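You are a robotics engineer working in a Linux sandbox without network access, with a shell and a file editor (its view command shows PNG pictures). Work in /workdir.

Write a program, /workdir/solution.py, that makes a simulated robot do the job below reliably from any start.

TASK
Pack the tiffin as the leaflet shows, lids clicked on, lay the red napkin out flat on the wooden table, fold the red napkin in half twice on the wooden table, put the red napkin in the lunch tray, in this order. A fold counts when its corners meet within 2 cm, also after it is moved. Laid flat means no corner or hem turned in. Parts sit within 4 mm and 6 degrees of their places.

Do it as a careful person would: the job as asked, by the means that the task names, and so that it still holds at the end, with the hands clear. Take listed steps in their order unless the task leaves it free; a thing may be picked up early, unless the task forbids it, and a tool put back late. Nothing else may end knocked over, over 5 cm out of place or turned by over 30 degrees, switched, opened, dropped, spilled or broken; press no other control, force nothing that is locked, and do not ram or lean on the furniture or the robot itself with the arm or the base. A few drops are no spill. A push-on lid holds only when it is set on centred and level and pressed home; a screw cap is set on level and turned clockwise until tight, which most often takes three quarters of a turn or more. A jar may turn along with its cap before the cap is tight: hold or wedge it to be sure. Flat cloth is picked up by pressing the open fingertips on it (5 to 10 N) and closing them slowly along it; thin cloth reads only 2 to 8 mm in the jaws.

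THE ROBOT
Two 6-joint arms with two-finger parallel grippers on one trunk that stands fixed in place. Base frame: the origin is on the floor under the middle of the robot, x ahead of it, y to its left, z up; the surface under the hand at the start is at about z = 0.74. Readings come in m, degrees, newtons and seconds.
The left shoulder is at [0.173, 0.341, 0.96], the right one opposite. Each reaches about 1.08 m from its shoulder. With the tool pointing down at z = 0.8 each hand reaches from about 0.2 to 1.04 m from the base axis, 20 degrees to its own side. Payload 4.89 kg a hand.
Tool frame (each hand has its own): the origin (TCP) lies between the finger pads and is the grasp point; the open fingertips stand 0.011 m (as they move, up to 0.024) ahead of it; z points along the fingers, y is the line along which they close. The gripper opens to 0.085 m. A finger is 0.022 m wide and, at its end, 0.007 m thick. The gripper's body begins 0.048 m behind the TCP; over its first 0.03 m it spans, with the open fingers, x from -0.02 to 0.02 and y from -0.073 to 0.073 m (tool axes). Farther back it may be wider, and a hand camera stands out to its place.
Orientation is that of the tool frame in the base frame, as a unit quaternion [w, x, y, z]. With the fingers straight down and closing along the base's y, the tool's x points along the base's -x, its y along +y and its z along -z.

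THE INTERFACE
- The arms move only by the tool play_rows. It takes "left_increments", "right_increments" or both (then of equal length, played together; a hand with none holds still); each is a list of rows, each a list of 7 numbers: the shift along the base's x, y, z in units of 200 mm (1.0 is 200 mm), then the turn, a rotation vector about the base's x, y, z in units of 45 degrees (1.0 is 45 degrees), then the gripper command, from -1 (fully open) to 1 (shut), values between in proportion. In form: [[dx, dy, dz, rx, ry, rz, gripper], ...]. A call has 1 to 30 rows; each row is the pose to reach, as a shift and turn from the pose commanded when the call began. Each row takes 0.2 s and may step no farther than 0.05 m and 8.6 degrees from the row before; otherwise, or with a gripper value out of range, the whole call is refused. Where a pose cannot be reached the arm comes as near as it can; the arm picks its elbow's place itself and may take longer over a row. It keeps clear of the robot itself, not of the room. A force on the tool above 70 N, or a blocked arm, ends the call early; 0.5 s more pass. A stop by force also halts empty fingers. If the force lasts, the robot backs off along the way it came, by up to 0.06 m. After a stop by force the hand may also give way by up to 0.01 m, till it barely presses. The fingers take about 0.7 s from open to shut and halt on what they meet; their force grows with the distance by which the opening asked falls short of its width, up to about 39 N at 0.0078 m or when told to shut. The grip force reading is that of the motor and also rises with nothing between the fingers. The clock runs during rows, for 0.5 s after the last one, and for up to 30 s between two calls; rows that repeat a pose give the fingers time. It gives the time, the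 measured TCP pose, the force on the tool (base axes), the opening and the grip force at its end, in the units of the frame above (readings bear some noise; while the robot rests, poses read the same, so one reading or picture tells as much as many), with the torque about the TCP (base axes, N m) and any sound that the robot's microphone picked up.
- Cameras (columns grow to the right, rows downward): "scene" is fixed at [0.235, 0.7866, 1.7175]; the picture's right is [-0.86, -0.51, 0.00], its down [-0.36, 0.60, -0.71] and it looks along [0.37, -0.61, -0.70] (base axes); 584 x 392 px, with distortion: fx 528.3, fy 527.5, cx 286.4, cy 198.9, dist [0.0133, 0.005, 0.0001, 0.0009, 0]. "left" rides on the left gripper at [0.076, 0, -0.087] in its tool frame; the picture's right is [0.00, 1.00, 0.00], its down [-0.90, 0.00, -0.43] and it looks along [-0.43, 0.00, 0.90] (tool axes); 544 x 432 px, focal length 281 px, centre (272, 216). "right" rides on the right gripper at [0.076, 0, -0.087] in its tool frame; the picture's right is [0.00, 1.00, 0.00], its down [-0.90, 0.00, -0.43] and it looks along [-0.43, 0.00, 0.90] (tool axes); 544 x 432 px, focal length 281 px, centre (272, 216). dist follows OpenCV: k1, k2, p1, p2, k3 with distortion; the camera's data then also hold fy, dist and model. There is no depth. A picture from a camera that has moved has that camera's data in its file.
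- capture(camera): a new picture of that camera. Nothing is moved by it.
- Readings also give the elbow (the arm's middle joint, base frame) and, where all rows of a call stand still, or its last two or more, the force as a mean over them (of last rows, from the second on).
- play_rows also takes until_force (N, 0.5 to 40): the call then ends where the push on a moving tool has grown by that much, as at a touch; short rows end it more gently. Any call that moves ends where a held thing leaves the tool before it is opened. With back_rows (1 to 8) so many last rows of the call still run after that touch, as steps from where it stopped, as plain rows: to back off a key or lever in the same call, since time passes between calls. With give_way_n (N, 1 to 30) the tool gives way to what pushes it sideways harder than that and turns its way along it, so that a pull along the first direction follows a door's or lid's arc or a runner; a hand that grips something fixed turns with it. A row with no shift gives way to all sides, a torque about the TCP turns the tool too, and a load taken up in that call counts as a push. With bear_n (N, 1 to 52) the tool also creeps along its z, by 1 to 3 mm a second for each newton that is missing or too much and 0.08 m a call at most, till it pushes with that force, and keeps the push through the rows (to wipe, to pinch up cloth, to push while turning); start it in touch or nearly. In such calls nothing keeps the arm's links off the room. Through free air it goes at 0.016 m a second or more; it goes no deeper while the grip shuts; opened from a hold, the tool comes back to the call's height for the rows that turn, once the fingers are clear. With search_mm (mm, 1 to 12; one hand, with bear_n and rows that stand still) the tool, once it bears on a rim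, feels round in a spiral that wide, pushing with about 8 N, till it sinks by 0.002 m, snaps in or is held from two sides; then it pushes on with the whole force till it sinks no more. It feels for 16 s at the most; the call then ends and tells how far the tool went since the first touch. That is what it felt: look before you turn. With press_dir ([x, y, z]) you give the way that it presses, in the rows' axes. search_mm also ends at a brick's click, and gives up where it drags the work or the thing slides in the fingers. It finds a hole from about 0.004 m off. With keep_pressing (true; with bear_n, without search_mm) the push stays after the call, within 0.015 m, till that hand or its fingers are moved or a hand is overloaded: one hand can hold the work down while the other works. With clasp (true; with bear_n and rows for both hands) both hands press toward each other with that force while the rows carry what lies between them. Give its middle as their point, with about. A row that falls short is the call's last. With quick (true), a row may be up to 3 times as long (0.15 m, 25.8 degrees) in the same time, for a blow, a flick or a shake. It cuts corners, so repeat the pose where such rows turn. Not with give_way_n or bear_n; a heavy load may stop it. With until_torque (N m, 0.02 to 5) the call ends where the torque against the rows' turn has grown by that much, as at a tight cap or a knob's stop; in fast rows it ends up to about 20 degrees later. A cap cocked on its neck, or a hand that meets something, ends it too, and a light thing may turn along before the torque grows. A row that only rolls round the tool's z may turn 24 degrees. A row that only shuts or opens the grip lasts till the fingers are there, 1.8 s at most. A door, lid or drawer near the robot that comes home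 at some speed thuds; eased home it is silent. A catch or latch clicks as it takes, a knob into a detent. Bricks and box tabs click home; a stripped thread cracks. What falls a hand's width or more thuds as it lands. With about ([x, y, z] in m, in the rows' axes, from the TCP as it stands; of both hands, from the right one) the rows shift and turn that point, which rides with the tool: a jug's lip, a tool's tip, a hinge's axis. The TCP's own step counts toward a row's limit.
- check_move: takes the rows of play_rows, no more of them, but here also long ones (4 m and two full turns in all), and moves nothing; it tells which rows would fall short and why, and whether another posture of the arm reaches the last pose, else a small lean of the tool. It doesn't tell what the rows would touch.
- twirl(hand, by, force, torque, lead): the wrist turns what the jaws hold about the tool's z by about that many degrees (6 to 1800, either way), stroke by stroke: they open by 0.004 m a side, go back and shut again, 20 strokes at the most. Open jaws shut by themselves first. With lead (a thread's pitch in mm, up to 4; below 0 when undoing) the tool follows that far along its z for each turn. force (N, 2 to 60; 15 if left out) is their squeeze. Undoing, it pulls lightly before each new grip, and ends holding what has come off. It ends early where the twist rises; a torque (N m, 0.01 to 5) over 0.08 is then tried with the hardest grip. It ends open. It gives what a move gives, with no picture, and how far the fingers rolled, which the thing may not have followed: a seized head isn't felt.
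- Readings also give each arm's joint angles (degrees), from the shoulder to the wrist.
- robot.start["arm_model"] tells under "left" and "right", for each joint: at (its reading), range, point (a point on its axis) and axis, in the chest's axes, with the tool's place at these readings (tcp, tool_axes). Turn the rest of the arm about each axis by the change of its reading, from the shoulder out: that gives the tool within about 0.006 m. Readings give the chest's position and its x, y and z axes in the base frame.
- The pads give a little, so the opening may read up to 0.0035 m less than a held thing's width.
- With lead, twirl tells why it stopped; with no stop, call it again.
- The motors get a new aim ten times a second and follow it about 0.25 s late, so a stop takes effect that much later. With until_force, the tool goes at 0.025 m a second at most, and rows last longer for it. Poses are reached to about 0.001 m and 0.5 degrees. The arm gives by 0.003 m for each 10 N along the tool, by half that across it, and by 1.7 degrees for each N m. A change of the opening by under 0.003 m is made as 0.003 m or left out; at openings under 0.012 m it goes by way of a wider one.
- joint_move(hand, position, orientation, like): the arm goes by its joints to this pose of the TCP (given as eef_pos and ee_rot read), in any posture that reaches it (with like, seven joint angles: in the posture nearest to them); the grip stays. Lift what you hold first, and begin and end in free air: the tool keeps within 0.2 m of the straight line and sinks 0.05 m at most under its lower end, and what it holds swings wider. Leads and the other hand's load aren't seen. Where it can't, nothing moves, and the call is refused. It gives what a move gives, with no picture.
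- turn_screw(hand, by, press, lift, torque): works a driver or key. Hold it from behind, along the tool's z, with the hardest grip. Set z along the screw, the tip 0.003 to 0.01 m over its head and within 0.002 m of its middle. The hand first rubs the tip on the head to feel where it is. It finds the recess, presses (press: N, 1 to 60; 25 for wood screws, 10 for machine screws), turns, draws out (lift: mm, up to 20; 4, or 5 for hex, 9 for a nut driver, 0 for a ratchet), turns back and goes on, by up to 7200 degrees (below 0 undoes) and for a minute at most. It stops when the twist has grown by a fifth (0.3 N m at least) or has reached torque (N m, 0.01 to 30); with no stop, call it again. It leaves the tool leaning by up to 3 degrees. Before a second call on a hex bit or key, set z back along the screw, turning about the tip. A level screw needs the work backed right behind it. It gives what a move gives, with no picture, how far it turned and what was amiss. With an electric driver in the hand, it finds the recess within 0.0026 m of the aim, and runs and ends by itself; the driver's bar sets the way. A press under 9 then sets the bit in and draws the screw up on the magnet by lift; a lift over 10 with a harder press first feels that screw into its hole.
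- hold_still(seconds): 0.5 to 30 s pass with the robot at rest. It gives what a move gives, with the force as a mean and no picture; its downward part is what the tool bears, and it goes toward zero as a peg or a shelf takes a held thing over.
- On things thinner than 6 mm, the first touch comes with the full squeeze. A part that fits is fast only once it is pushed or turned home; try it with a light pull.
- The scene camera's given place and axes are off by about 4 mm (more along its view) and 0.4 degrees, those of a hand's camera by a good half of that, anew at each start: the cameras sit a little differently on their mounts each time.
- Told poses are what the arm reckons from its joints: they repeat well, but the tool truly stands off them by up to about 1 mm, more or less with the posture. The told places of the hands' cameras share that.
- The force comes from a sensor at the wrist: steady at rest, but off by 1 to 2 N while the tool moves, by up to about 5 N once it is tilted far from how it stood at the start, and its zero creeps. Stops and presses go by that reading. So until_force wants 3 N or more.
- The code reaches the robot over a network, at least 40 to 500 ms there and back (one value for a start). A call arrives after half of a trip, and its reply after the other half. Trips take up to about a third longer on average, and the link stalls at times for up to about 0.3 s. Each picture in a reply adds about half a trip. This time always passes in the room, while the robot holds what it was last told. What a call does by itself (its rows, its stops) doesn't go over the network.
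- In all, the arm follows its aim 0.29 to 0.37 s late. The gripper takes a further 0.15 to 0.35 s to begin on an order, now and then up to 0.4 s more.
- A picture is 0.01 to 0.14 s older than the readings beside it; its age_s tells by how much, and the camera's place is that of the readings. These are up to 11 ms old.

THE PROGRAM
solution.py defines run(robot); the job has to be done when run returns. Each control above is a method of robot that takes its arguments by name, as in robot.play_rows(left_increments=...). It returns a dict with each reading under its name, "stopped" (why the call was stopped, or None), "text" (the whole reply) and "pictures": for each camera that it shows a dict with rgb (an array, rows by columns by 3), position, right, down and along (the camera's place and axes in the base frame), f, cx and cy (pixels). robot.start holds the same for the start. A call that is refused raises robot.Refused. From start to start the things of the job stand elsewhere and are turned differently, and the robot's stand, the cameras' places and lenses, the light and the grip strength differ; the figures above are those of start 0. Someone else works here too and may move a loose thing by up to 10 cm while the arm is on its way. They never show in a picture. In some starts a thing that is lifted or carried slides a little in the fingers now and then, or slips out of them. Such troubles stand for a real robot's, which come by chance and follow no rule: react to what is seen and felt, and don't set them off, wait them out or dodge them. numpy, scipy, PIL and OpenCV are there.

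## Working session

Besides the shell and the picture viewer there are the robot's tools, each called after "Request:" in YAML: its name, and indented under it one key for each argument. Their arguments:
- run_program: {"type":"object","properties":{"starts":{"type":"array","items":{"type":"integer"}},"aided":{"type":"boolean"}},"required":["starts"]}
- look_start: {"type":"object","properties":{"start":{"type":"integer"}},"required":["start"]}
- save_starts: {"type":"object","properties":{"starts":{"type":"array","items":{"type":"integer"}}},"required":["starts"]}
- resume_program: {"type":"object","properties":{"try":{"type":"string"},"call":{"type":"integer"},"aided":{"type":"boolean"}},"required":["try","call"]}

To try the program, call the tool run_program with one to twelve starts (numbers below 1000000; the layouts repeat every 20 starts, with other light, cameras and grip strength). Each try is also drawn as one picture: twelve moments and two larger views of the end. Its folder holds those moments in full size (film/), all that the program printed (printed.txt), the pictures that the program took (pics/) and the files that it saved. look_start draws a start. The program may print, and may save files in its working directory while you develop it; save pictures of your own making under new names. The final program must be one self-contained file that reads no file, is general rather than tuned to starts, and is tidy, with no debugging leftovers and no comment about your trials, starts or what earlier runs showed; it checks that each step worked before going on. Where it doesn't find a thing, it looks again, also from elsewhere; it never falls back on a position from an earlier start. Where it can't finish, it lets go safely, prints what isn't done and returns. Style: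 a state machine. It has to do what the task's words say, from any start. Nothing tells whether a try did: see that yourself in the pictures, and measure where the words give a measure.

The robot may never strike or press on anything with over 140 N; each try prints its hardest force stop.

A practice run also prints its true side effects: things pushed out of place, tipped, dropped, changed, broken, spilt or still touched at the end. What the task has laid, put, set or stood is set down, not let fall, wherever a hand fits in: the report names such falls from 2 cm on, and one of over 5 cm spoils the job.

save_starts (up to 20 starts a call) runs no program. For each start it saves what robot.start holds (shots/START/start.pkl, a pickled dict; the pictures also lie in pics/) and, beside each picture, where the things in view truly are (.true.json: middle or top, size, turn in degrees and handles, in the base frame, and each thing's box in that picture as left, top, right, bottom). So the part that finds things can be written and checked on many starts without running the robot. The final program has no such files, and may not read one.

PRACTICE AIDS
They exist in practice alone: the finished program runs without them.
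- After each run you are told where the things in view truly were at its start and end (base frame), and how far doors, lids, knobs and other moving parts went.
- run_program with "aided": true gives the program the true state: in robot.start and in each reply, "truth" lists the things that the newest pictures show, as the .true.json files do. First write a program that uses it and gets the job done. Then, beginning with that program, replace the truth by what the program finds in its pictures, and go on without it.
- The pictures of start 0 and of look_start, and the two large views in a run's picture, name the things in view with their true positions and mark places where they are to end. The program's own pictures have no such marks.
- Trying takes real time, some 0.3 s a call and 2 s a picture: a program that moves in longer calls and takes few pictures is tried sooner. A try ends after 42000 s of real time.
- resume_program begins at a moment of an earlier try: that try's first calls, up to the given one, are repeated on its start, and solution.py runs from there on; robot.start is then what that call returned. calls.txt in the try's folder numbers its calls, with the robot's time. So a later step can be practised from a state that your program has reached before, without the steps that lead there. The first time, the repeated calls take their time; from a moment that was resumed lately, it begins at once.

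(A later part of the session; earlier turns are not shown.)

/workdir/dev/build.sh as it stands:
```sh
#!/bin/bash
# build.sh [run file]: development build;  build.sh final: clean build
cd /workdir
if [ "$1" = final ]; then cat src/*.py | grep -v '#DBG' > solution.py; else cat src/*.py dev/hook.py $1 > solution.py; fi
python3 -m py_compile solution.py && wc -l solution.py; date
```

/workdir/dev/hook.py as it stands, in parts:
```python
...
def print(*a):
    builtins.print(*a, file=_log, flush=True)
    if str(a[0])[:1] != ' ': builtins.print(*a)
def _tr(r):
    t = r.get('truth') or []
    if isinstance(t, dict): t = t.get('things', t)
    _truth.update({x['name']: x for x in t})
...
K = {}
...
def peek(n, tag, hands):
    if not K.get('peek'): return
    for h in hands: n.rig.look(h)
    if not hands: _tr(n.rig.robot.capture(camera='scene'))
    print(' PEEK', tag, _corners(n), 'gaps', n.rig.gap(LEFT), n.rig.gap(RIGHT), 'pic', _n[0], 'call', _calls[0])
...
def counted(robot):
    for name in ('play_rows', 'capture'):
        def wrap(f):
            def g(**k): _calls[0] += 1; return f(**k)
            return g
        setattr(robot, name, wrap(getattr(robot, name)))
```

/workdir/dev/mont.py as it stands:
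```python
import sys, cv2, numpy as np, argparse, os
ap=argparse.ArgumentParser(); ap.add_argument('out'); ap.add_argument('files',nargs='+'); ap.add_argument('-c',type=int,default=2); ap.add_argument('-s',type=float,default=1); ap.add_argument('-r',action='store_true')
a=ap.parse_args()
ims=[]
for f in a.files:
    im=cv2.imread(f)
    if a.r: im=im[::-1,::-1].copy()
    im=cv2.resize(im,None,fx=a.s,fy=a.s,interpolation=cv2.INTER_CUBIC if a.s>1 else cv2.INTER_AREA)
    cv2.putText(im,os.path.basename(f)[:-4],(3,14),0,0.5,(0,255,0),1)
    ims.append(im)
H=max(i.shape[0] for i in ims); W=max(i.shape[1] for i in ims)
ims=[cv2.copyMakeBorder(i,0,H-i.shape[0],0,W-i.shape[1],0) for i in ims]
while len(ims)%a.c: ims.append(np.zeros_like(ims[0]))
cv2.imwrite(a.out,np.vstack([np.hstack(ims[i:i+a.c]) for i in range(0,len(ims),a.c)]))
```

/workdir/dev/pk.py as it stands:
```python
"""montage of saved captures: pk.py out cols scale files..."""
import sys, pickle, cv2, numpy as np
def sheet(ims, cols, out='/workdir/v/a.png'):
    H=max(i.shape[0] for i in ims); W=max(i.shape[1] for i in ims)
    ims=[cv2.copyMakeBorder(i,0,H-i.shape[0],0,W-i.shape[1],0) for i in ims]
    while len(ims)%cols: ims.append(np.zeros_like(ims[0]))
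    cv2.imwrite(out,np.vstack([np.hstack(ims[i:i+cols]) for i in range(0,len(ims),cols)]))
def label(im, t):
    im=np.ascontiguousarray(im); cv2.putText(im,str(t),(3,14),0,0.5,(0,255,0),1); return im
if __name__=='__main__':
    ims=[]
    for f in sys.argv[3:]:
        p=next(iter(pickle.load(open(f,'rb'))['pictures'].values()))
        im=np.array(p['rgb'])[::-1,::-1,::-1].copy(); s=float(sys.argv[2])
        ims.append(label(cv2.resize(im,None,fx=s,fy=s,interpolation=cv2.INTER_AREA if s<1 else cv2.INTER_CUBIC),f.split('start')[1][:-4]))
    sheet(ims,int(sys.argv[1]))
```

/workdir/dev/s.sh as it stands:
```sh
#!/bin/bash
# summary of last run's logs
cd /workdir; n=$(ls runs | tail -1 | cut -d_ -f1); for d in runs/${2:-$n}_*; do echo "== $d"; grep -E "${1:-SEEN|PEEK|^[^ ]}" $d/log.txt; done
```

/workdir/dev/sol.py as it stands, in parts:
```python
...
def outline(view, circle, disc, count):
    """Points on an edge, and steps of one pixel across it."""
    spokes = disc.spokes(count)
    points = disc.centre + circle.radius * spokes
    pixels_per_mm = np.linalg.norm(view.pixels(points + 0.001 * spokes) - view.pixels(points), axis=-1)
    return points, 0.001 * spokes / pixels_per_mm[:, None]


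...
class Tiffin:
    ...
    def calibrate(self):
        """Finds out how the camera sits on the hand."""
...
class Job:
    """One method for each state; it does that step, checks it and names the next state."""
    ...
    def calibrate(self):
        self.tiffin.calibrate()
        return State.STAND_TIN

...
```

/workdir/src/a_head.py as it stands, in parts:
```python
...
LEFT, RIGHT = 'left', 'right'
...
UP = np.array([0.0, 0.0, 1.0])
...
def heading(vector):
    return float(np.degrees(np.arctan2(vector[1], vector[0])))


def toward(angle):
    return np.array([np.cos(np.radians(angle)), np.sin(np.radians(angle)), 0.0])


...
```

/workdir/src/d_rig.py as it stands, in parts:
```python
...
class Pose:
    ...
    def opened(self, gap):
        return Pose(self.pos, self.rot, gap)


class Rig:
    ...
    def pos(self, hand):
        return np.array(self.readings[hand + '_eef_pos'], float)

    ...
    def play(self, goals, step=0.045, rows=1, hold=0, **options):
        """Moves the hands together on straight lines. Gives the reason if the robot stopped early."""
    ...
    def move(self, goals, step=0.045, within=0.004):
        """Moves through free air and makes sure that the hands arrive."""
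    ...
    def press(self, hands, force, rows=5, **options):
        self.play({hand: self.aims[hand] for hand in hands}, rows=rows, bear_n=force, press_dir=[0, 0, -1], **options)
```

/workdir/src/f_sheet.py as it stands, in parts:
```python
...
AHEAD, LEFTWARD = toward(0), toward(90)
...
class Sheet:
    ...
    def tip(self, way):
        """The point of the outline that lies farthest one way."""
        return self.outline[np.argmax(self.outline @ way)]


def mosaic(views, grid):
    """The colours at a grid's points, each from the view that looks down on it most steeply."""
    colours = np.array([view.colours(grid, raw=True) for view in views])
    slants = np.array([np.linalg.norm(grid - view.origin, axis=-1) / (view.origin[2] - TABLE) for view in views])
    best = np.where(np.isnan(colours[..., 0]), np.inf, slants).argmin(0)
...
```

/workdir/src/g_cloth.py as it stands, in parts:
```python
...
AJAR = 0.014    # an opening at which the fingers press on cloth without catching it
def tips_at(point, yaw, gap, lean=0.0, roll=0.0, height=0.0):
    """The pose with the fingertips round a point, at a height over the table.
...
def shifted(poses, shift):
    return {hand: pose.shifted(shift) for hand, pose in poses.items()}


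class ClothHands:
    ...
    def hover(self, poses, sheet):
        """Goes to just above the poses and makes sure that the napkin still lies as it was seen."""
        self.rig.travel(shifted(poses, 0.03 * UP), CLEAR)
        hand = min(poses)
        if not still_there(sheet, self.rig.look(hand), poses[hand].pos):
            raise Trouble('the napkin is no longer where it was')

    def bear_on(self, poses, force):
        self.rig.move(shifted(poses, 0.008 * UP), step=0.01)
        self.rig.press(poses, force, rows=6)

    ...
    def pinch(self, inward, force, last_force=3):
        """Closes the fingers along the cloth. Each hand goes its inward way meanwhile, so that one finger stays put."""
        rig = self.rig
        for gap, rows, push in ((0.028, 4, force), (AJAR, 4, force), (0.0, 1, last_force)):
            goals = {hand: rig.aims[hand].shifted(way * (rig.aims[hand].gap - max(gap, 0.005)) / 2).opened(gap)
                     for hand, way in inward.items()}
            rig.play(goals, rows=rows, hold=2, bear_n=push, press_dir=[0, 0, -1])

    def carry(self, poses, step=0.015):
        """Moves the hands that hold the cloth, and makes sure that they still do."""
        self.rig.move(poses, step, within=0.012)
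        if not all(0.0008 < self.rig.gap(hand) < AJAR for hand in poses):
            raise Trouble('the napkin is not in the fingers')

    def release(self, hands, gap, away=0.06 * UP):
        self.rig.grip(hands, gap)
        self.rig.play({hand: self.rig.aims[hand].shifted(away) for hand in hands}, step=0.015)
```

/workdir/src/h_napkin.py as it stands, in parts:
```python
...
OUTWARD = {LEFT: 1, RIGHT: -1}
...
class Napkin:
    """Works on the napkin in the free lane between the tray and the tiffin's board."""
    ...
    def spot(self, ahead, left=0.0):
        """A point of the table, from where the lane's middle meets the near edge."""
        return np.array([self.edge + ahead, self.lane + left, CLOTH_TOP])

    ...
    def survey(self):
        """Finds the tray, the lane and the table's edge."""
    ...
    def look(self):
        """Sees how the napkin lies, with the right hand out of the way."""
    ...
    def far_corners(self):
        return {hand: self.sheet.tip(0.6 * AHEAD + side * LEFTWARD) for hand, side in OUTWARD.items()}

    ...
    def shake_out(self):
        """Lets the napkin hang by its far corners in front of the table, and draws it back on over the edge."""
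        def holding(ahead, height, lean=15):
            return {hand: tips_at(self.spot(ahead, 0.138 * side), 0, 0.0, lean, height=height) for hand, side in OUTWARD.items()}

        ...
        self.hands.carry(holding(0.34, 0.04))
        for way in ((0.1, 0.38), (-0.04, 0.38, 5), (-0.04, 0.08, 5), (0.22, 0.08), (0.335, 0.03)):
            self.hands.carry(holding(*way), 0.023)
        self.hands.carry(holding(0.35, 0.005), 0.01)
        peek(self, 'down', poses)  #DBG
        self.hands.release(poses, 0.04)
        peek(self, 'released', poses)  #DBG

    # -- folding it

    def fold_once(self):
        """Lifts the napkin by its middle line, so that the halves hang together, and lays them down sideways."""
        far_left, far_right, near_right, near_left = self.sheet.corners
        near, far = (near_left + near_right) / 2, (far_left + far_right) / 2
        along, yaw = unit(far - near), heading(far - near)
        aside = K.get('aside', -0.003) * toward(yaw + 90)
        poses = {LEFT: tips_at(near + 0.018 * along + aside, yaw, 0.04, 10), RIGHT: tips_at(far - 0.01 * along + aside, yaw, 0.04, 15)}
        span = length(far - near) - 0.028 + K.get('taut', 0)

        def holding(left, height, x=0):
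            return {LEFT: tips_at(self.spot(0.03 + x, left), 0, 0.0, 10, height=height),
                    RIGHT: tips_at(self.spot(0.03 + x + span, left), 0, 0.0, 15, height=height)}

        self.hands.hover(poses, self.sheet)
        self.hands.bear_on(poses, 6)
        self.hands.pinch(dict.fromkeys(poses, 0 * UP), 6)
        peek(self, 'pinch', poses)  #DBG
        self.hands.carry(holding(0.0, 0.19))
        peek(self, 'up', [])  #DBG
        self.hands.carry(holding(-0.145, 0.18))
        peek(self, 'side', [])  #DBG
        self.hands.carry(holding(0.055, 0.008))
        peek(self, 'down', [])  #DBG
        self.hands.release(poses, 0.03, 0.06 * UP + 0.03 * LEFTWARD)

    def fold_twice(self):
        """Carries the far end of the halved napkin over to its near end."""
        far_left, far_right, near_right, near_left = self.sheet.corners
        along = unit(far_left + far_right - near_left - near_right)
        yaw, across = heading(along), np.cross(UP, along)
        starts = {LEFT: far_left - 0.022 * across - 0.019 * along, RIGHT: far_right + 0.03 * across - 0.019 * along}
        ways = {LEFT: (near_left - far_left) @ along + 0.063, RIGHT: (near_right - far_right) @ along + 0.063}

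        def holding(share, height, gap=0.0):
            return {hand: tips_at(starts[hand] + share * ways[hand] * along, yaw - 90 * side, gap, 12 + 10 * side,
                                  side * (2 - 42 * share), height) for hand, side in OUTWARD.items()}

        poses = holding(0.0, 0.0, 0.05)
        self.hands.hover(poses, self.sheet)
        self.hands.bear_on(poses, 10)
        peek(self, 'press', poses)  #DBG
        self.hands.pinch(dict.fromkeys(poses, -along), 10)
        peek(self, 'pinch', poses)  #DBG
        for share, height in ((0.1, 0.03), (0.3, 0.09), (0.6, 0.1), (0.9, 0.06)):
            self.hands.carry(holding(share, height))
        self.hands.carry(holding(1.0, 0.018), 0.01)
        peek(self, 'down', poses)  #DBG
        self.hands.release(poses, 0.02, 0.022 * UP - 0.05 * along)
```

```bash
cd /workdir && dev/s.sh "SEEN|PEEK|lane|likeness|MOUNT"; python3 dev/mont.py v/a.png runs/042_start{0,1,9}/sheet_*.png -c 5 -s 0.7; tail -5 runs/042_start{1,4}/log.txt
```

```text
== runs/042_start0
 MOUNT [0.00059, -0.00218, 0.00238, -0.00036, 0.00029, 9e-05]
 [ 793.5 -205.1  758. ]] lane -0.006882792234420777 edge 0.49900000000000033
 SEEN 392,89 432,-54 70,-57 67,79 share 0.409 sides [148. 361. 136. 325.] dents [0. 9. 1. 0.] | TRUE 402,98,1 395,-82,4 70,-71,1 74,94,2 top 51 open 0.4 pic 10 call 22
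  likeness 0.94 [ 1.2 -1.2]
 SEEN 427,176 387,-182 57,-60 84,105 share 0.669 sides [360. 351. 167. 350.] dents [45. 13.  0.  0.] | TRUE 379,179,1 381,-173,1 46,-61,1 76,92,1 top 32 open 0.66 pic 13 call 35
  likeness 0.95 [ 1.2 -1.2]
 PEEK press 379,179,1 381,-172,2 46,-61,1 76,92,1 top 32 open 0.66 gaps 0.0413 0.0406 pic 16 call 42
 PEEK pinch 375,149,6 380,-141,7 46,-63,1 76,92,1 top 33 open 0.63 gaps 0.0019 0.0019 pic 18 call 47
 PEEK down 359,139,11 363,-139,12 19,-182,1 22,171,6 top 25 open 0.94 gaps 0.0019 0.0019 pic 20 call 56
 PEEK released 364,151,1 366,-164,5 19,-182,1 22,171,6 top 13 open 0.97 gaps 0.04 0.04 pic 22 call 60
 SEEN 369,167 369,-168 16,-178 22,176 share 0.979 sides [335. 353. 353. 347.] dents [8. 5. 4. 4.] | TRUE 364,151,1 366,-164,5 19,-182,1 22,171,6 top 13 open 0.97 pic 24 call 65
  likeness 0.91 [3.6 1.2]
 PEEK pinch 372,151,1 370,-154,5 17,-165,1 20,155,6 top 14 open 0.9 gaps 0.0019 0.0016 pic 27 call 75
 PEEK up 361,18,37 361,9,46 12,-19,29 11,6,31 top 203 open 0.09 PAIRS 13 25 gaps 0.0019 0.0016 pic 27 call 77
 PEEK side 361,-133,28 361,-140,38 13,-163,18 11,-137,21 top 193 open 0.1 PAIRS 12 26 gaps 0.0019 0.0016 pic 27 call 79
 PEEK down 362,-102,7 362,-100,7 8,-108,1 10,-100,1 top 21 open 0.49 PAIRS 2 8 gaps 0.0019 0.0016 pic 27 call 81
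 SEEN 364,62 366,-110 10,-107 12,70 share 0.503 sides [172. 356. 177. 352.] dents [0. 7. 0. 0.] | TRUE 361,-102,7 361,-101,7 8,-109,1 10,-100,1 top 17 open 0.5 PAIRS 1 9 pic 29 call 88
  likeness 0.79 [2.4 2.4]
 PEEK press 361,-102,7 362,-100,8 8,-109,1 10,-100,1 top 16 open 0.51 PAIRS 2 9 gaps 0.0512 0.0512 pic 32 call 95
 PEEK pinch 325,-84,11 325,-98,20 16,-111,1 18,-102,1 top 31 open 0.45 PAIRS 17 9 gaps 0.0035 0.0029 pic 34 call 100
 PEEK down 48,-80,27 42,-94,34 16,-110,1 18,-102,1 top 43 open 0.24 SPREAD 51 gaps 0.0035 0.0029 pic 36 call 107
 SEEN 182,67 180,-109 -3,-109 -3,72 share 0.266 sides [176. 183. 181. 185.] dents [ 1.  0. 13.  8.] | TRUE 14,-77,13 3,-97,15 16,-110,1 18,-102,1 top 23 open 0.27 SPREAD 35 pic 38 call 114
== runs/042_start1
 MOUNT [0.00272, 0.00153, -0.00138, -0.00013, 0.00113, 0.00042]
 [ 453.5 -350.3  758. ]] lane -0.1548603231906891 edge 0.40200000000000025
 SEEN 389,86 430,-54 69,-61 64,77 share 0.407 sides [145. 361. 137. 326.] dents [0. 8. 0. 1.] | TRUE 399,96,1 392,-83,4 67,-73,1 71,92,2 top 51 open 0.4 pic 10 call 22
  likeness 0.96 [ 1.2 -1.2]
 SEEN 421,183 390,-180 55,-60 77,86 share 0.671 sides [364. 355. 148. 357.] dents [42. 14.  0.  0.] | TRUE 378,181,1 380,-171,1 43,-64,1 73,91,1 top 33 open 0.67 pic 13 call 35
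  likeness 0.95 [ 1.2 -2.4]
 PEEK press 378,181,1 380,-171,2 43,-64,1 73,91,1 top 34 open 0.67 gaps 0.0405 0.0405 pic 16 call 42
 PEEK pinch 367,148,0 378,-139,4 45,-68,1 74,89,1 top 34 open 0.65 gaps 0.0015 0.002 pic 18 call 47
 PEEK down 353,138,6 360,-138,10 20,-184,1 22,171,6 top 24 open 0.92 gaps 0.0015 0.002 pic 20 call 56
 PEEK released 361,150,1 360,-160,5 20,-184,1 22,171,5 top 15 open 0.95 gaps 0.0396 0.0399 pic 22 call 60
 SEEN 368,164 368,-166 18,-180 20,174 share 0.967 sides [330. 350. 353. 348.] dents [10.  4.  5.  4.] | TRUE 361,150,1 360,-160,5 20,-184,1 22,171,5 top 15 open 0.95 pic 24 call 65
  likeness 0.9 [2.4 0. ]
 PEEK pinch 363,151,1 366,-144,2 19,-167,1 16,152,5 top 17 open 0.89 gaps 0.0036 0.002 pic 27 call 75
 PEEK up 353,-4,20 358,0,50 13,-12,26 6,16,31 top 204 open 0.1 PAIRS 31 29 gaps 0.002 0.002 pic 27 call 77
 PEEK side 352,-143,11 358,-139,41 12,-150,18 5,-129,24 top 196 open 0.08 PAIRS 31 23 gaps 0.002 0.002 pic 27 call 79
 PEEK down 351,-108,11 359,-84,2 12,-108,2 3,-94,1 top 24 open 0.49 PAIRS 27 17 gaps 0.002 0.002 pic 27 call 81
 SEEN 360,61 370,-117 3,-100 3,72 share 0.517 sides [178. 368. 172. 358.] dents [ 0. 17.  7.  4.] | TRUE 351,-108,11 359,-84,2 12,-108,2 3,-94,1 top 16 open 0.5 PAIRS 27 17 pic 29 call 88
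  likeness 0.83 [-1.2 -2.4]
 PEEK press 351,-107,11 359,-85,1 12,-108,2 3,-94,1 top 16 open 0.5 PAIRS 25 17 gaps 0.0512 0.0508 pic 32 call 95
 PEEK pinch 328,-104,13 332,-78,23 20,-110,2 10,-95,1 top 29 open 0.47 PAIRS 28 18 gaps 0.0048 0.0015 pic 34 call 100
 PEEK down 133,-59,20 34,-67,37 21,-110,1 10,-96,1 top 42 open 0.24 gaps 0.0048 0.0015 pic 36 call 107
== runs/042_start4
 MOUNT [0.00164, -0.00133, 0.0013, -0.00052, 0.00086, 0.00031]
 [ 604.1 -303.7  758. ]] lane -0.10999881651997566 edge 0.5500000000000004
 SEEN 393,91 419,-48 66,-58 68,83 share 0.406 sides [142. 353. 140. 325.] dents [0. 1. 2. 0.] | TRUE 401,101,1 394,-79,4 69,-68,1 73,97,2 top 51 open 0.4 pic 10 call 22
  likeness 0.97 [ 0.  -2.4]
 SEEN 421,179 388,-182 56,-58 80,103 share 0.674 sides [363. 355. 163. 349.] dents [40. 15.  0.  0.] | TRUE 381,181,1 382,-171,2 46,-60,1 76,94,1 top 33 open 0.67 pic 13 call 35
  likeness 0.96 [ 0.  -2.4]
 PEEK press 381,181,1 382,-171,2 46,-60,1 76,94,1 top 33 open 0.67 gaps 0.0405 0.0401 pic 16 call 42
 PEEK pinch 379,146,2 363,-139,1 46,-60,1 76,94,1 top 33 open 0.64 gaps 0.0031 0.0017 pic 18 call 47
 PEEK down 364,139,4 347,-138,7 21,-185,4 23,170,5 top 22 open 0.93 gaps 0.002 0.0017 pic 20 call 56
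 PEEK released 365,154,2 356,-159,1 21,-185,3 23,170,5 top 15 open 0.95 gaps 0.0401 0.0394 pic 22 call 60
 SEEN 368,165 368,-171 2,-187 2,170 share 1.028 sides [336. 366. 357. 366.] dents [12. 10. 19.  1.] | TRUE 365,154,2 356,-159,1 21,-185,3 23,170,5 top 15 open 0.95 pic 24 call 65
  likeness 0.95 [1.2 0. ]
 PEEK pinch 364,158,1 365,-146,1 21,-170,3 15,150,5 top 22 open 0.9 gaps 0.0017 0.002 pic 27 call 75
 PEEK up 372,20,18 375,6,48 30,-8,27 24,11,30 top 203 open 0.1 PAIRS 33 20 gaps 0.0017 0.002 pic 27 call 77
 PEEK side 372,-130,10 374,-138,41 30,-149,19 24,-131,23 top 195 open 0.1 PAIRS 32 19 gaps 0.0017 0.002 pic 27 call 79
 PEEK down 372,-107,10 376,-86,2 30,-108,7 25,-100,1 top 23 open 0.5 PAIRS 23 11 gaps 0.0017 0.002 pic 27 call 81
 SEEN 378,60 382,-116 24,-104 24,71 share 0.510 sides [175. 357. 175. 354.] dents [0. 9. 5. 4.] | TRUE 372,-107,10 377,-86,2 31,-109,5 25,-100,1 top 16 open 0.5 PAIRS 23 12 pic 29 call 88
== runs/042_start9
 MOUNT [0.00304, 0.00039, -0.00018, -0.00028, 0.00106, 0.00034]
 [ 671.7 -155.5  758. ]] lane 0.04065782028436661 edge 0.3510000000000002
 SEEN 388,90 429,-52 68,-55 66,82 share 0.407 sides [147. 361. 137. 322.] dents [0. 8. 1. 0.] | TRUE 400,100,1 393,-80,4 68,-69,1 72,96,2 top 51 open 0.4 pic 10 call 22
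  likeness 0.96 [ 1.2 -2.4]
 SEEN 387,190 415,-61 68,-53 68,30 share 0.503 sides [253. 348.  83. 357.] dents [14. 12.  0.  0.] | TRUE 379,183,1 400,-69,3 67,-67,1 72,95,1 top 30 open 0.5 pic 13 call 35
  likeness 0.96 [ 1.2 -2.4]
 PEEK press 379,183,1 400,-71,10 67,-67,1 72,95,1 top 30 open 0.5 gaps 0.0409 0.0409 pic 16 call 42
 PEEK pinch 370,149,0 399,-38,13 66,-67,1 72,94,1 top 29 open 0.49 gaps 0.002 0.005 pic 18 call 47
 PEEK down 355,137,7 367,-139,17 14,-176,1 25,180,5 top 17 open 0.91 gaps 0.002 0.0017 pic 20 call 56
 PEEK released 362,152,1 368,-153,12 14,-176,1 25,180,5 top 14 open 0.93 gaps 0.0399 0.0396 pic 22 call 60
 SEEN 362,167 360,-157 10,-175 21,179 share 0.954 sides [324. 350. 354. 341.] dents [11.  0.  5.  5.] | TRUE 362,152,1 368,-153,12 14,-176,1 25,180,5 top 14 open 0.93 pic 24 call 65
  likeness 0.93 [ 3.6 -1.2]
 PEEK pinch 359,159,2 363,-142,12 6,-147,1 14,159,5 top 24 open 0.89 gaps 0.0023 0.002 pic 27 call 75
 PEEK up 351,6,19 361,-10,48 6,-4,35 5,13,34 top 207 open 0.1 PAIRS 35 17 gaps 0.0023 0.002 pic 27 call 77
 PEEK side 350,-150,8 360,-161,38 6,-152,25 5,-134,23 top 197 open 0.1 PAIRS 33 18 gaps 0.0023 0.002 pic 27 call 79
 PEEK down 351,-109,11 359,-89,14 3,-99,1 5,-100,1 top 25 open 0.48 PAIRS 22 2 gaps 0.0023 0.002 pic 27 call 81
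 SEEN 354,65 360,-120 6,-103 4,65 share 0.507 sides [185. 355. 167. 351.] dents [ 0. 11.  3.  6.] | TRUE 351,-109,11 360,-89,14 4,-101,2 6,-101,1 top 18 open 0.5 PAIRS 22 2 pic 29 call 88
  likeness 0.81 [ 0.  -1.2]
 PEEK press 351,-109,11 359,-90,13 4,-101,2 6,-101,1 top 18 open 0.5 PAIRS 21 2 gaps 0.0512 0.0512 pic 32 call 95
 PEEK pinch 324,-89,11 327,-75,25 9,-104,2 9,-102,1 top 25 open 0.45 PAIRS 20 2 gaps 0.004 0.0069 pic 34 call 100
 PEEK down 45,-82,27 37,-66,39 10,-104,1 10,-102,1 top 41 open 0.25 SPREAD 60 gaps 0.0033 0.0023 pic 36 call 107
 SEEN 180,71 180,-112 3,-105 3,76 share 0.258 sides [182. 178. 182. 178.] dents [ 6.  1. 10. 10.] | TRUE 18,-87,12 1,-72,5 10,-104,1 10,-102,1 top 26 open 0.26 SPREAD 33 pic 38 call 114tail: option used in invalid context -- 5
```

View /workdir/v/a.png

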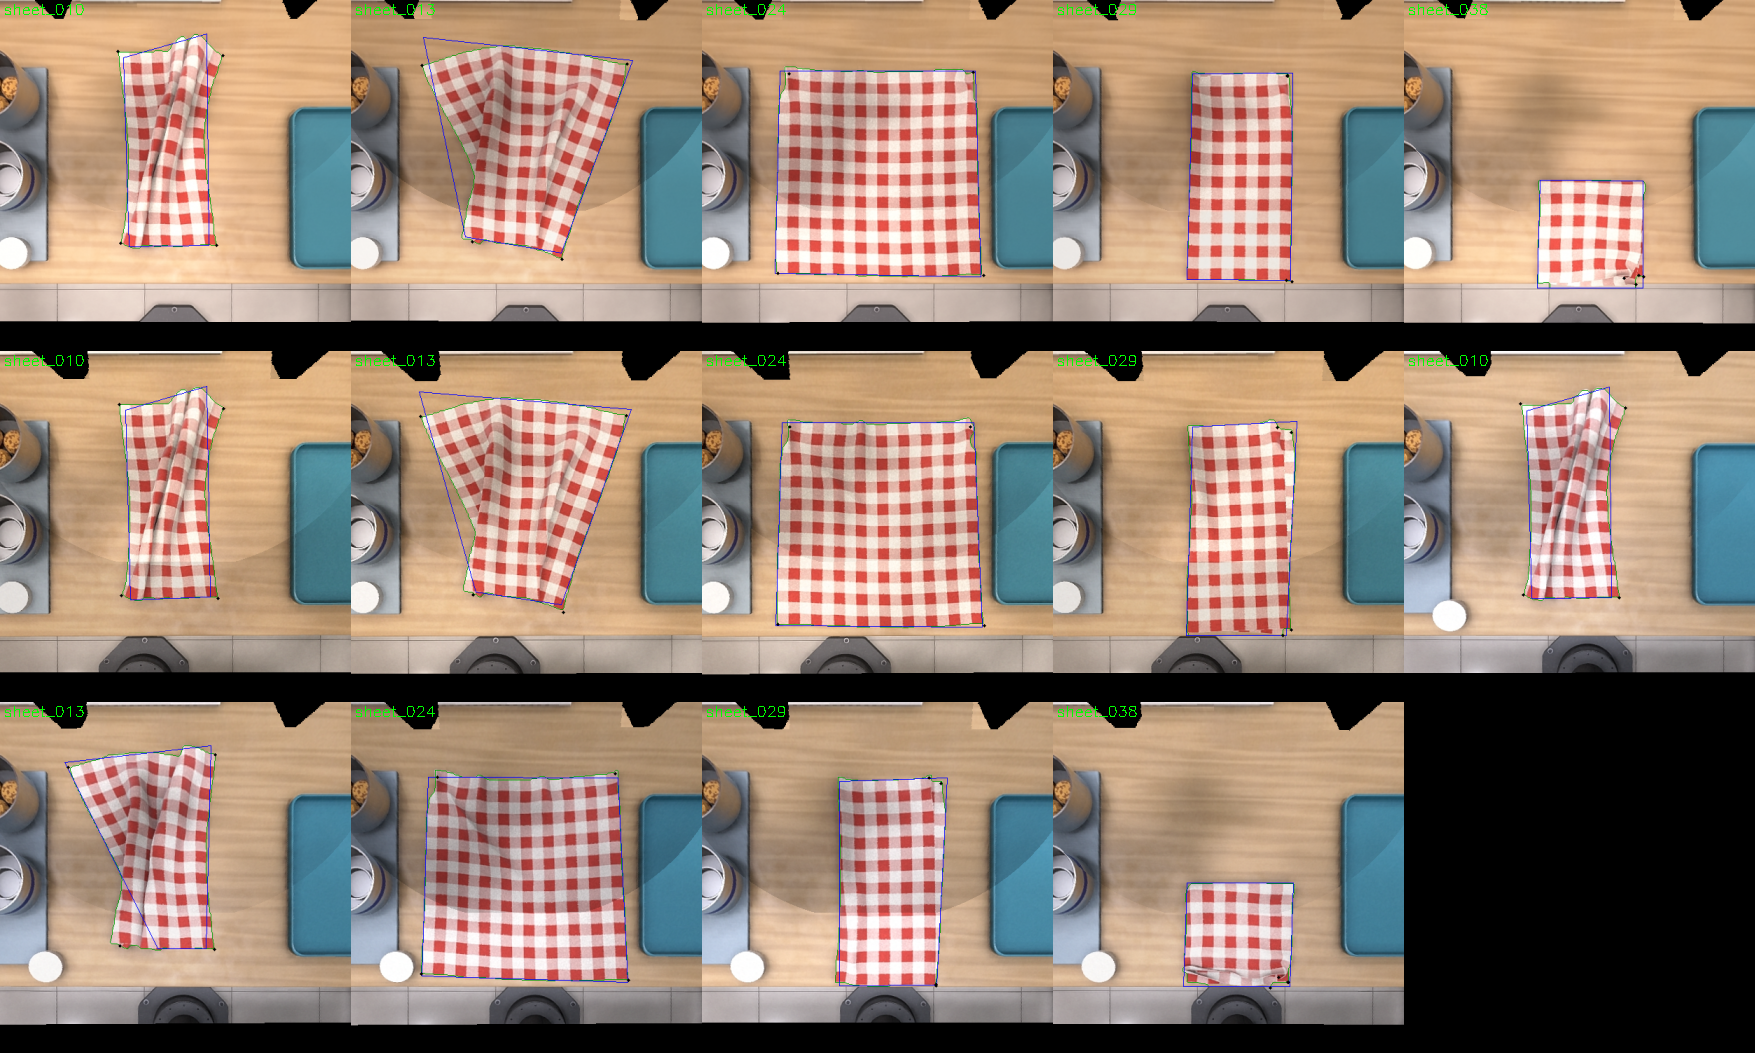

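```bash
cd /workdir && for d in runs/0{25,26,27,28,29,30,31,32,33}_start0; do echo == $d; cut -c1-150 $d/printed.txt | grep -v "^way" | head -14; done; ls runs/025_start0; ls runs | head -30
```

```text
== runs/025_start0
spread 871,167,1 875,-146,1 552,-70,1 573,87,1 top 0.771 open 0.57 gaps 0.0 0.0 call 7
up 570,-145,75 612,-162,376 638,-249,91 596,-14,12 top 1.134 open 0.19 gaps 0.0 0.0016 call 18
front 437,-151,-227 472,-161,76 531,-170,-210 431,-100,-375 top 0.835 open 0.13 gaps 0.0 0.0016 call 20
dragged 572,-196,29 856,-159,22 545,-183,1 474,-2,-57 top 0.785 open 0.4 gaps 0.0 0.0016 call 22
flat 585,-195,28 890,-148,1 559,-182,1 486,0,-47 top 0.782 open 0.42 gaps 0.0851 0.0851 call 29
Traceback (most recent call last):
  File "solution.py", line 1129, in run
    fold1(rig, H, 0.75, 0.005)
    ~~~~~^^^^^^^^^^^^^^^^^^^^^
  File "solution.py", line 1118, in fold1
== runs/026_start0
spread 872,167,1 875,-147,1 552,-70,1 573,87,1 top 0.772 open 0.57 gaps 0.0 0.0 call 7
up 601,166,350 617,-150,361 543,-182,92 553,141,81 top 1.132 open 0.19 gaps 0.0016 0.0019 call 18
front 462,166,51 478,-150,63 430,-187,-210 440,142,-222 top 0.834 open 0.16 gaps 0.0016 0.0019 call 20
dragged 858,174,5 863,-149,12 546,-179,1 555,175,5 top 0.783 open 0.91 gaps 0.0016 0.0019 call 22
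flat 881,180,1 904,-166,1 558,-176,1 571,178,5 top 0.764 open 0.94 gaps 0.0851 0.0848 call 29
pinch 900,177,1 887,-174,1 574,-177,1 584,177,5 top 0.757 open 0.89 gaps 0.0019 0.0019 call 37
up 732,173,13 719,-174,34 711,-171,26 719,177,43 top 0.944 open 0.1 gaps 0.0019 0.0019 call 39
up 547,173,3 542,-174,24 532,-171,16 540,177,33 top 0.933 open 0.1 gaps 0.0019 0.0019 call 40
down 593,174,1 584,-175,1 575,-172,1 594,180,7 top 0.761 open 0.48 gaps 0.0019 0.0019 call 42
fold1 593,174,1 584,-175,1 574,-172,1 593,180,7 top 0.757 open 0.49 gaps 0.0851 0.0851 call 47
== runs/027_start0
pinch 595,154,1 586,-154,1 578,-150,1 592,158,8 top 0.768 open 0.43 gaps 0.0096 0.0035 call 11
up 676,46,1 669,-42,1 568,-21,33 582,17,29 top 0.941 open 0.1 gaps 0.0093 0.0035 call 12
down 689,63,3 696,-5,0 577,7,1 594,79,1 top 0.777 open 0.25 gaps 0.0093 0.0035 call 15
fold2 135 689,63,2 697,-5,0 577,7,1 593,81,2 top 0.775 open 0.26 gaps 0.0304 0.0294 call 17
Traceback (most recent call last):
  File "solution.py", line 1143, in run
    fold2(rig, H, 0.58, 0.757, 0.002, -0.09)
    ~~~~~^^^^^^^^^^^^^^^^^^^^^^^^^^^^^^^^^^^
  File "solution.py", line 1138, in fold2
    rig.travel({RIGHT: rig.aims[RIGHT].shifted([0, -0.2, 0]).at_height(CLEAR)}, CLEAR, within=0.05)
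== runs/028_start0
pinch 591,154,1 585,-159,1 570,-145,1 588,158,8 top 0.768 open 0.44 gaps 0.0029 0.0026 call 8
up 585,1,14 583,-19,19 568,-40,45 592,19,24 top 0.942 open 0.06 gaps 0.0029 0.0026 call 11
down 572,83,1 579,70,1 556,42,1 588,80,9 top 0.774 open 0.25 gaps 0.0029 0.0026 call 14
fold2 50 572,83,1 579,70,1 556,42,1 588,81,9 top 0.769 open 0.27 gaps 0.0301 0.0304 call 16
== runs/029_start0
start 585,1,14 583,-19,19 568,-40,45 592,19,24 top 0.942 open 0.06 gaps 0.0029 0.0026 call 0
Traceback (most recent call last):
  File "solution.py", line 1143, in run
    rig.move(poses(0.17, 0.17), 0.015); N(rig, 'a')
    ~~~~~~~~^^^^^^^^^^^^^^^^^^^^^^^^^^
  File "solution.py", line 520, in move
    raise Trouble('a hand cannot get to where it should')
<run_path>.Trouble: a hand cannot get to where it should
== runs/030_start0
start 585,1,14 583,-19,19 568,-40,45 592,19,24 top 0.942 open 0.06 gaps 0.0029 0.0026 call 0
a 584,119,6 580,99,11 569,66,37 591,137,17 top 0.933 open 0.06 gaps 0.0029 0.0026 call 1
0.1 0.15 577,122,1 581,96,1 566,53,19 591,134,4 top 0.914 open 0.09 gaps 0.0029 0.0026 call 2
0.02 0.11 570,112,1 582,99,1 555,57,1 585,113,5 top 0.874 open 0.16 gaps 0.0029 0.0026 call 3
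-0.06 0.07 566,69,1 578,56,1 552,22,1 580,68,7 top 0.834 open 0.22 gaps 0.0029 0.0026 call 4
-0.14 0.03 569,15,1 580,4,1 554,-28,1 583,13,8 top 0.794 open 0.24 gaps 0.0029 0.0026 call 5
-0.18 0.01 571,-17,1 581,-25,1 554,-57,1 586,-20,7 top 0.774 open 0.25 gaps 0.0029 0.0026 call 6
fold2 48 571,-17,1 581,-25,1 554,-57,1 585,-20,7 top 0.768 open 0.27 gaps 0.0301 0.0304 call 8
== runs/031_start0
start 593,174,1 584,-175,1 574,-172,1 593,180,7 top 0.757 open 0.49 gaps 0.0499 0.0499 call 0
4 3 [348. 351.] ['[17. 18.] 0.0314', '[33. 37.] 0.0131', '[34. 50.] 0.0032'] [341. 329.]
4 12 [341. 329.] ['[10.  9.] 0.0323', '[24. 22.] 0.0147', '[27. 31.] 0.0029'] [339. 325.]
8 3 [339. 325.] ['[9. 9.] 0.0317', '[24. 21.] 0.0128', '[26. 26.] 0.0035'] [342. 330.]
25 3 [342. 330.] ['[10.  9.] 0.0333', '[29. 27.] 0.0141', '[41. 40.] 0.0038'] [310. 301.]
25 12 [310. 301.] ['[13. 12.] 0.0326', '[33. 31.] 0.0144', '[39. 33.] 0.009'] [268. 266.]
2 6 [268. 265.] ['[12. 15.] 0.032', '[27. 33.] 0.0141', '[29. 36.] 0.0083'] [269. 260.]
== runs/032_start0
start 593,174,1 584,-175,1 574,-172,1 593,180,7 top 0.757 open 0.49 gaps 0.0499 0.0499 call 0
close 590,152,1 585,-160,1 575,-155,1 589,158,7 top 0.765 open 0.45 gaps 0.0141 0.0141 call 3
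close 590,152,1 587,-159,1 577,-152,1 587,156,8 top 0.766 open 0.44 gaps 0.0077 0.0067 call 4
up 582,-2,17 582,-19,20 569,-27,37 594,13,27 top 0.944 open 0.07 gaps 0.0026 0.0019 call 6
down 570,41,3 580,29,1 561,10,1 591,35,10 top 0.775 open 0.24 gaps 0.0026 0.0026 call 8
fold2 40 570,41,3 579,29,1 561,10,1 592,36,10 top 0.762 open 0.26 gaps 0.0304 0.0304 call 10
== runs/033_start0
start 593,174,1 584,-175,1 574,-172,1 593,180,7 top 0.757 open 0.49 gaps 0.0499 0.0499 call 0
close 590,161,1 585,-166,1 577,-170,6 589,167,7 top 0.757 open 0.47 gaps 0.0141 0.0131 call 6
close 591,155,1 585,-161,0 576,-164,4 590,161,7 top 0.758 open 0.47 gaps 0.0061 0.0045 call 9
up 591,155,1 584,-158,30 575,-162,34 590,161,7 top 0.788 open 0.47 gaps 0.0032 0.0016 call 13
off 591,155,1 581,41,18 573,38,23 590,162,7 top 0.772 open 0.29 gaps 0.025 0.025 call 23
calls.txt
cap_001.pkl
cap_002.pkl
cap_003.pkl
cap_004.pkl
cap_005.pkl
film
film.png
log.txt
pics
printed.txt
solution.py
002_start0
003_start0
004_start0
005_start0
006_start0
007_start0
008_start0
009_start0
010_start0
011_start0
012_start0
013_start0
014_start0
015_start0
016_start0
017_start0
018_start0
019_start0
020_start23
020_start24
020_start25
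020_start26
020_start28
020_start29
020_start30
020_start31
020_start32
020_start35
020_start36
020_start39
```

```bash
cd /workdir && python3 dev/pk.py 4 0.8 runs/042_start0/cap_0{15,17,19,21,16,18,20,22,32,34,36,37}.pkl; tail -n 4 runs/042_start1/log.txt runs/042_start4/log.txt
```

```text
==> runs/042_start1/log.txt <==
      t=211.1 l p=[0.3845, -0.0916, 0.8496] e=[  0.4   0.5 -60.4] F=[-0.5, 1.2, -2.7] g=0.0196/0.1    REACH
      t=211.1 r p=[0.3908, -0.2286, 0.7987] e=[   0.1    0.1 -111.3] F=[2.3, -1.9, -0.9] g=0.0196/0.1    REACH
      t=212.4 l p=[0.3838, -0.0923, 0.8653] e=[ -0.3  -0.2 -44.7] F=[-0.3, 1.5, -3.0] g=0.0196/0.0    REACH
      t=212.4 r p=[0.3908, -0.2287, 0.7987] e=[   0.1    0.  -111.3] F=[2.1, -1.9, -1.2] g=0.0196/0.1    REACH

==> runs/042_start4/log.txt <==
      t=158.2 l p=[0.8889, -0.0626, 0.8705] e=[-20.4   1.   75.9] F=[0.4, -1.0, -0.5] g=0.0496/0.1    REACH
      t=158.2 r p=[0.9033, -0.2081, 0.8484] e=[-11.1 -12.4  56. ] F=[0.8, -0.5, 0.8] g=0.0496/0.1    REACH
      t=159.5 l p=[0.8904, -0.0618, 0.8591] e=[-18.9   1.8  64.5] F=[0.1, -0.9, -0.2] g=0.0496/0.0    REACH
      t=159.5 r p=[0.9087, -0.2015, 0.8201] e=[-5.7 -5.8 27.7] F=[0.5, -0.7, 0.0] g=0.0496/0.1    REACH
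```

View /workdir/v/a.png

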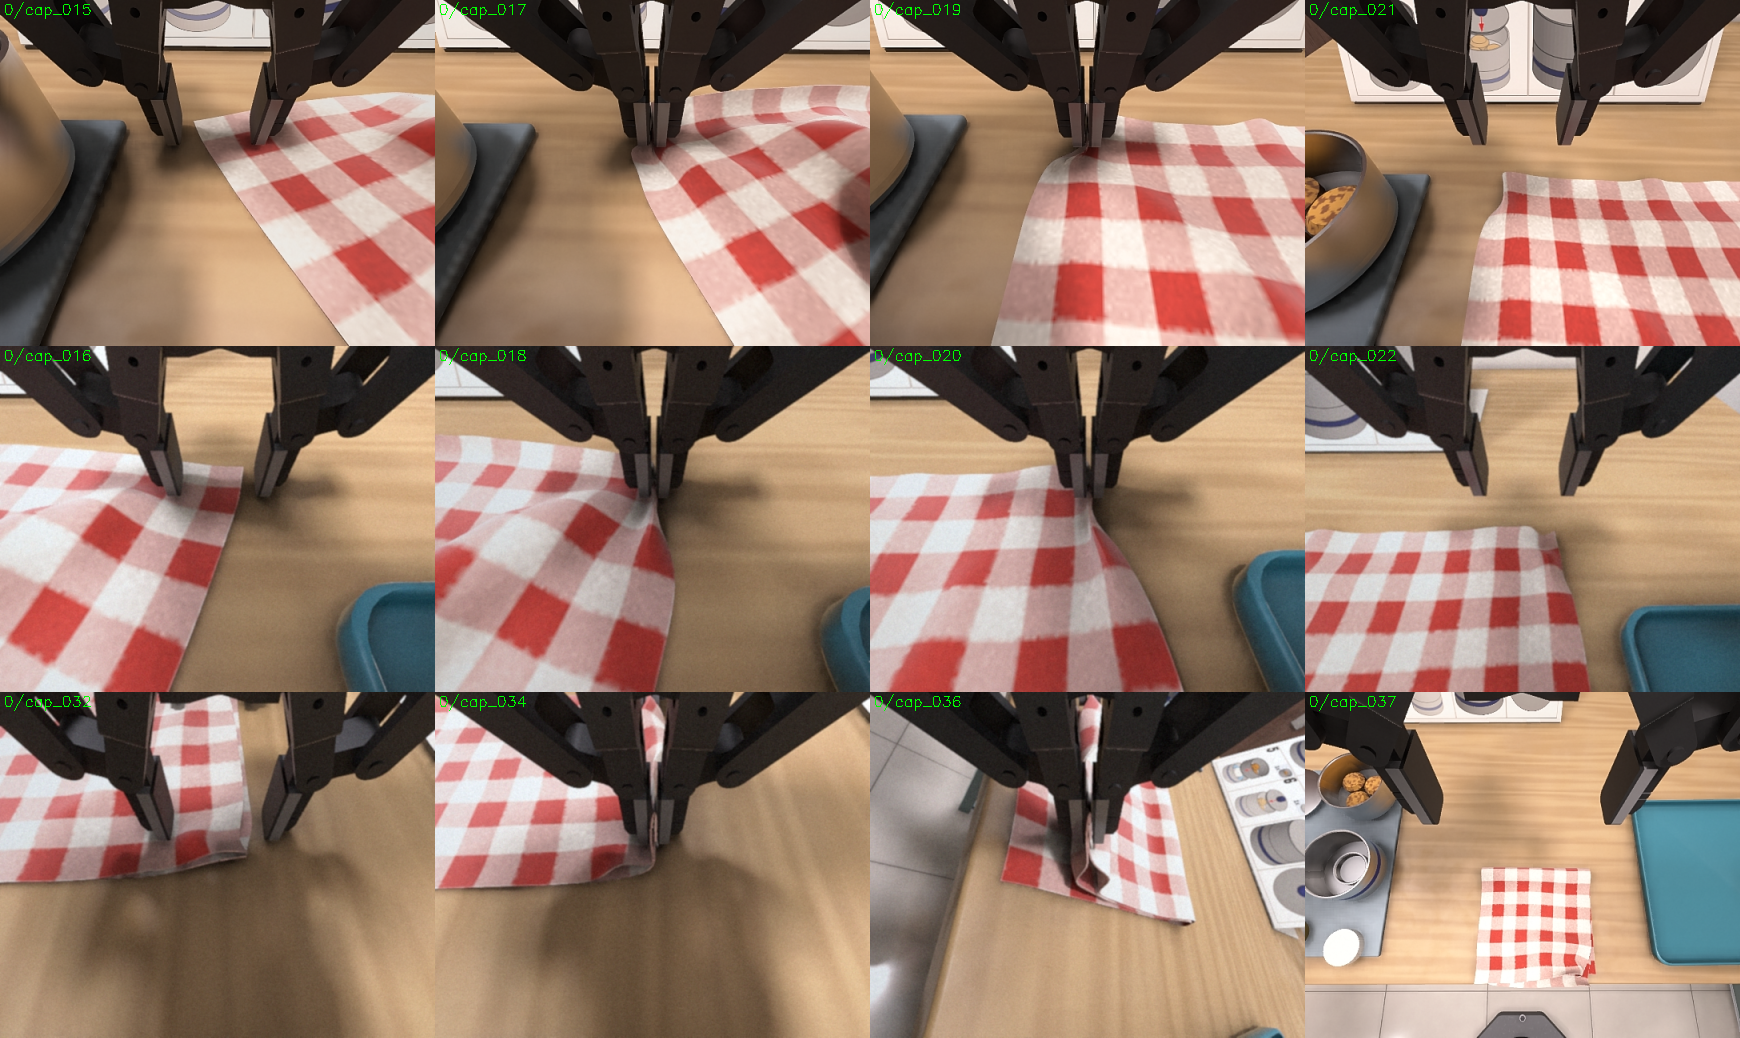

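```bash
cd /workdir && python3 - <<'E'
p='src/f_sheet.py'; s=open(p).read()
s=s.replace('''        return self.outline[np.argmax(self.outline @ way)]
''','''        return self.outline[np.argmax(self.outline @ way)]

    def pointing(self, tip):
        """The heading in which a tip of the outline points."""
        distances = np.linalg.norm(self.outline - tip, axis=-1)
        return heading(tip - self.outline[(distances > 0.01) & (distances < 0.045)].mean(0))
''')
open(p,'w').write(s)
p='src/g_cloth.py'; s=open(p).read()
s=s.replace('''    def carry(self''','''    def unpinch(self, inward, force, gap):
        """Opens the fingers along the cloth, which draws the pinched pleat flat."""
        rig = self.rig
        rig.press(inward, force, rows=5)
        for gap, rows in ((AJAR, 1), (gap, 7)):
            goals = {hand: rig.aims[hand].shifted(way * (rig.aims[hand].gap - gap) / 2).opened(gap) for hand, way in inward.items()}
            rig.play(goals, rows=rows, hold=2, bear_n=force, press_dir=[0, 0, -1])
        rig.play({hand: rig.aims[hand].shifted(0.06 * UP) for hand in inward}, step=0.015)

    def carry(self''')
open(p,'w').write(s)
p='src/h_napkin.py'; s=open(p).read()
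a=s.index('        def holding(ahead, height, lean=15)'); b=s.index('    # -- folding it')
s=s[:a]+'''        inside, gap = K['inside'], K['gap']

        def holding(ahead, height, lean=15):
            return {hand: tips_at(self.spot(ahead, (0.173 - inside - gap / 2) * side), 0, 0.0, lean, height=height) for hand, side in OUTWARD.items()}

        poses, inward = {}, {}
        for hand, corner in self.far_corners().items():
            yaw = np.clip(self.sheet.pointing(corner) - 45 * OUTWARD[hand], -30, 30)
            inward[hand] = toward(yaw - 90 * OUTWARD[hand])
            poses[hand] = tips_at(corner + inside * inward[hand] - K['back'] * toward(yaw), yaw, gap, K['lean'])
        self.hands.hover(poses, self.sheet)
        self.hands.bear_on(poses, 6)
        peek(self, 'press', poses)  #DBG
        self.hands.pinch(inward, 6)
        peek(self, 'pinch', poses)  #DBG
        self.hands.carry(holding(0.34, 0.04))
        for way in ((0.1, 0.38), (-0.04, 0.38, 5), (-0.04, 0.08, 5), (0.22, 0.08), (0.335, 0.03)):
            self.hands.carry(holding(*way), 0.023)
        self.hands.carry(holding(0.35, 0.005, K['lean']), 0.01)
        peek(self, 'down', poses)  #DBG
        self.hands.unpinch({hand: -side * LEFTWARD for hand, side in OUTWARD.items()}, 4, gap + 0.008)
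        peek(self, 'released', poses)  #DBG

'''+s[b:]
s=s.replace('''        self.hands.carry(holding(-0.145, 0.18))''','''        crease = np.clip(0.01 - self.lane, 0.04, 0.12)
        self.hands.carry(holding(crease - 0.2, 0.18))''').replace("holding(0.055, 0.008)","holding(crease, 0.008)")
s=s.replace('''        self.hands.release(poses, 0.02, 0.022 * UP - 0.05 * along)
''','''        self.hands.release(poses, 0.02, 0.022 * UP - 0.05 * along)
        self.rig.move({hand: tips_at(self.rig.pos(hand), yaw - 90 * side, AJAR, 12, height=0.07) for hand, side in OUTWARD.items()}, within=0.03)
''')
open(p,'w').write(s)
E
cat > dev/x.py <<'E'
def run(robot):
    counted(robot); _tr(robot.start); K['peek'] = 1
    t = _truth['red napkin']['own_corners'][0]; key = (round(t[0] * 20), round((t[1] + 0.009) * 20))
    K.update(inside=0.03, gap=0.04, back=0.008, lean=15)
    K.update({(18, 2): {}, (16, -1): dict(inside=0.024, gap=0.034), (19, 0): dict(inside=0.036), (15, 3): dict(lean=3, back=0.014), (17, 0): dict(inside=0.025, gap=0.034, lean=3, back=0.014), (19, 2): dict(back=0.002)}[key])
    print(' K', K)
    job = Job(robot); job.survey(); job.calibrate()
    print(' MOUNT', job.rig.cameras[LEFT].mount.round(5).tolist())
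    n = Napkin(job.rig, job.tiffin); n.survey()
    try:
        for step in (n.spread, n.shake_out, n.fold_once, n.fold_twice):
            n.look(); step()
        n.look()
    except Trouble as e: print(step.__name__, e)
E
dev/build.sh dev/x.py
```

```text
1433 solution.py
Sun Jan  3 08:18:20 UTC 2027
```

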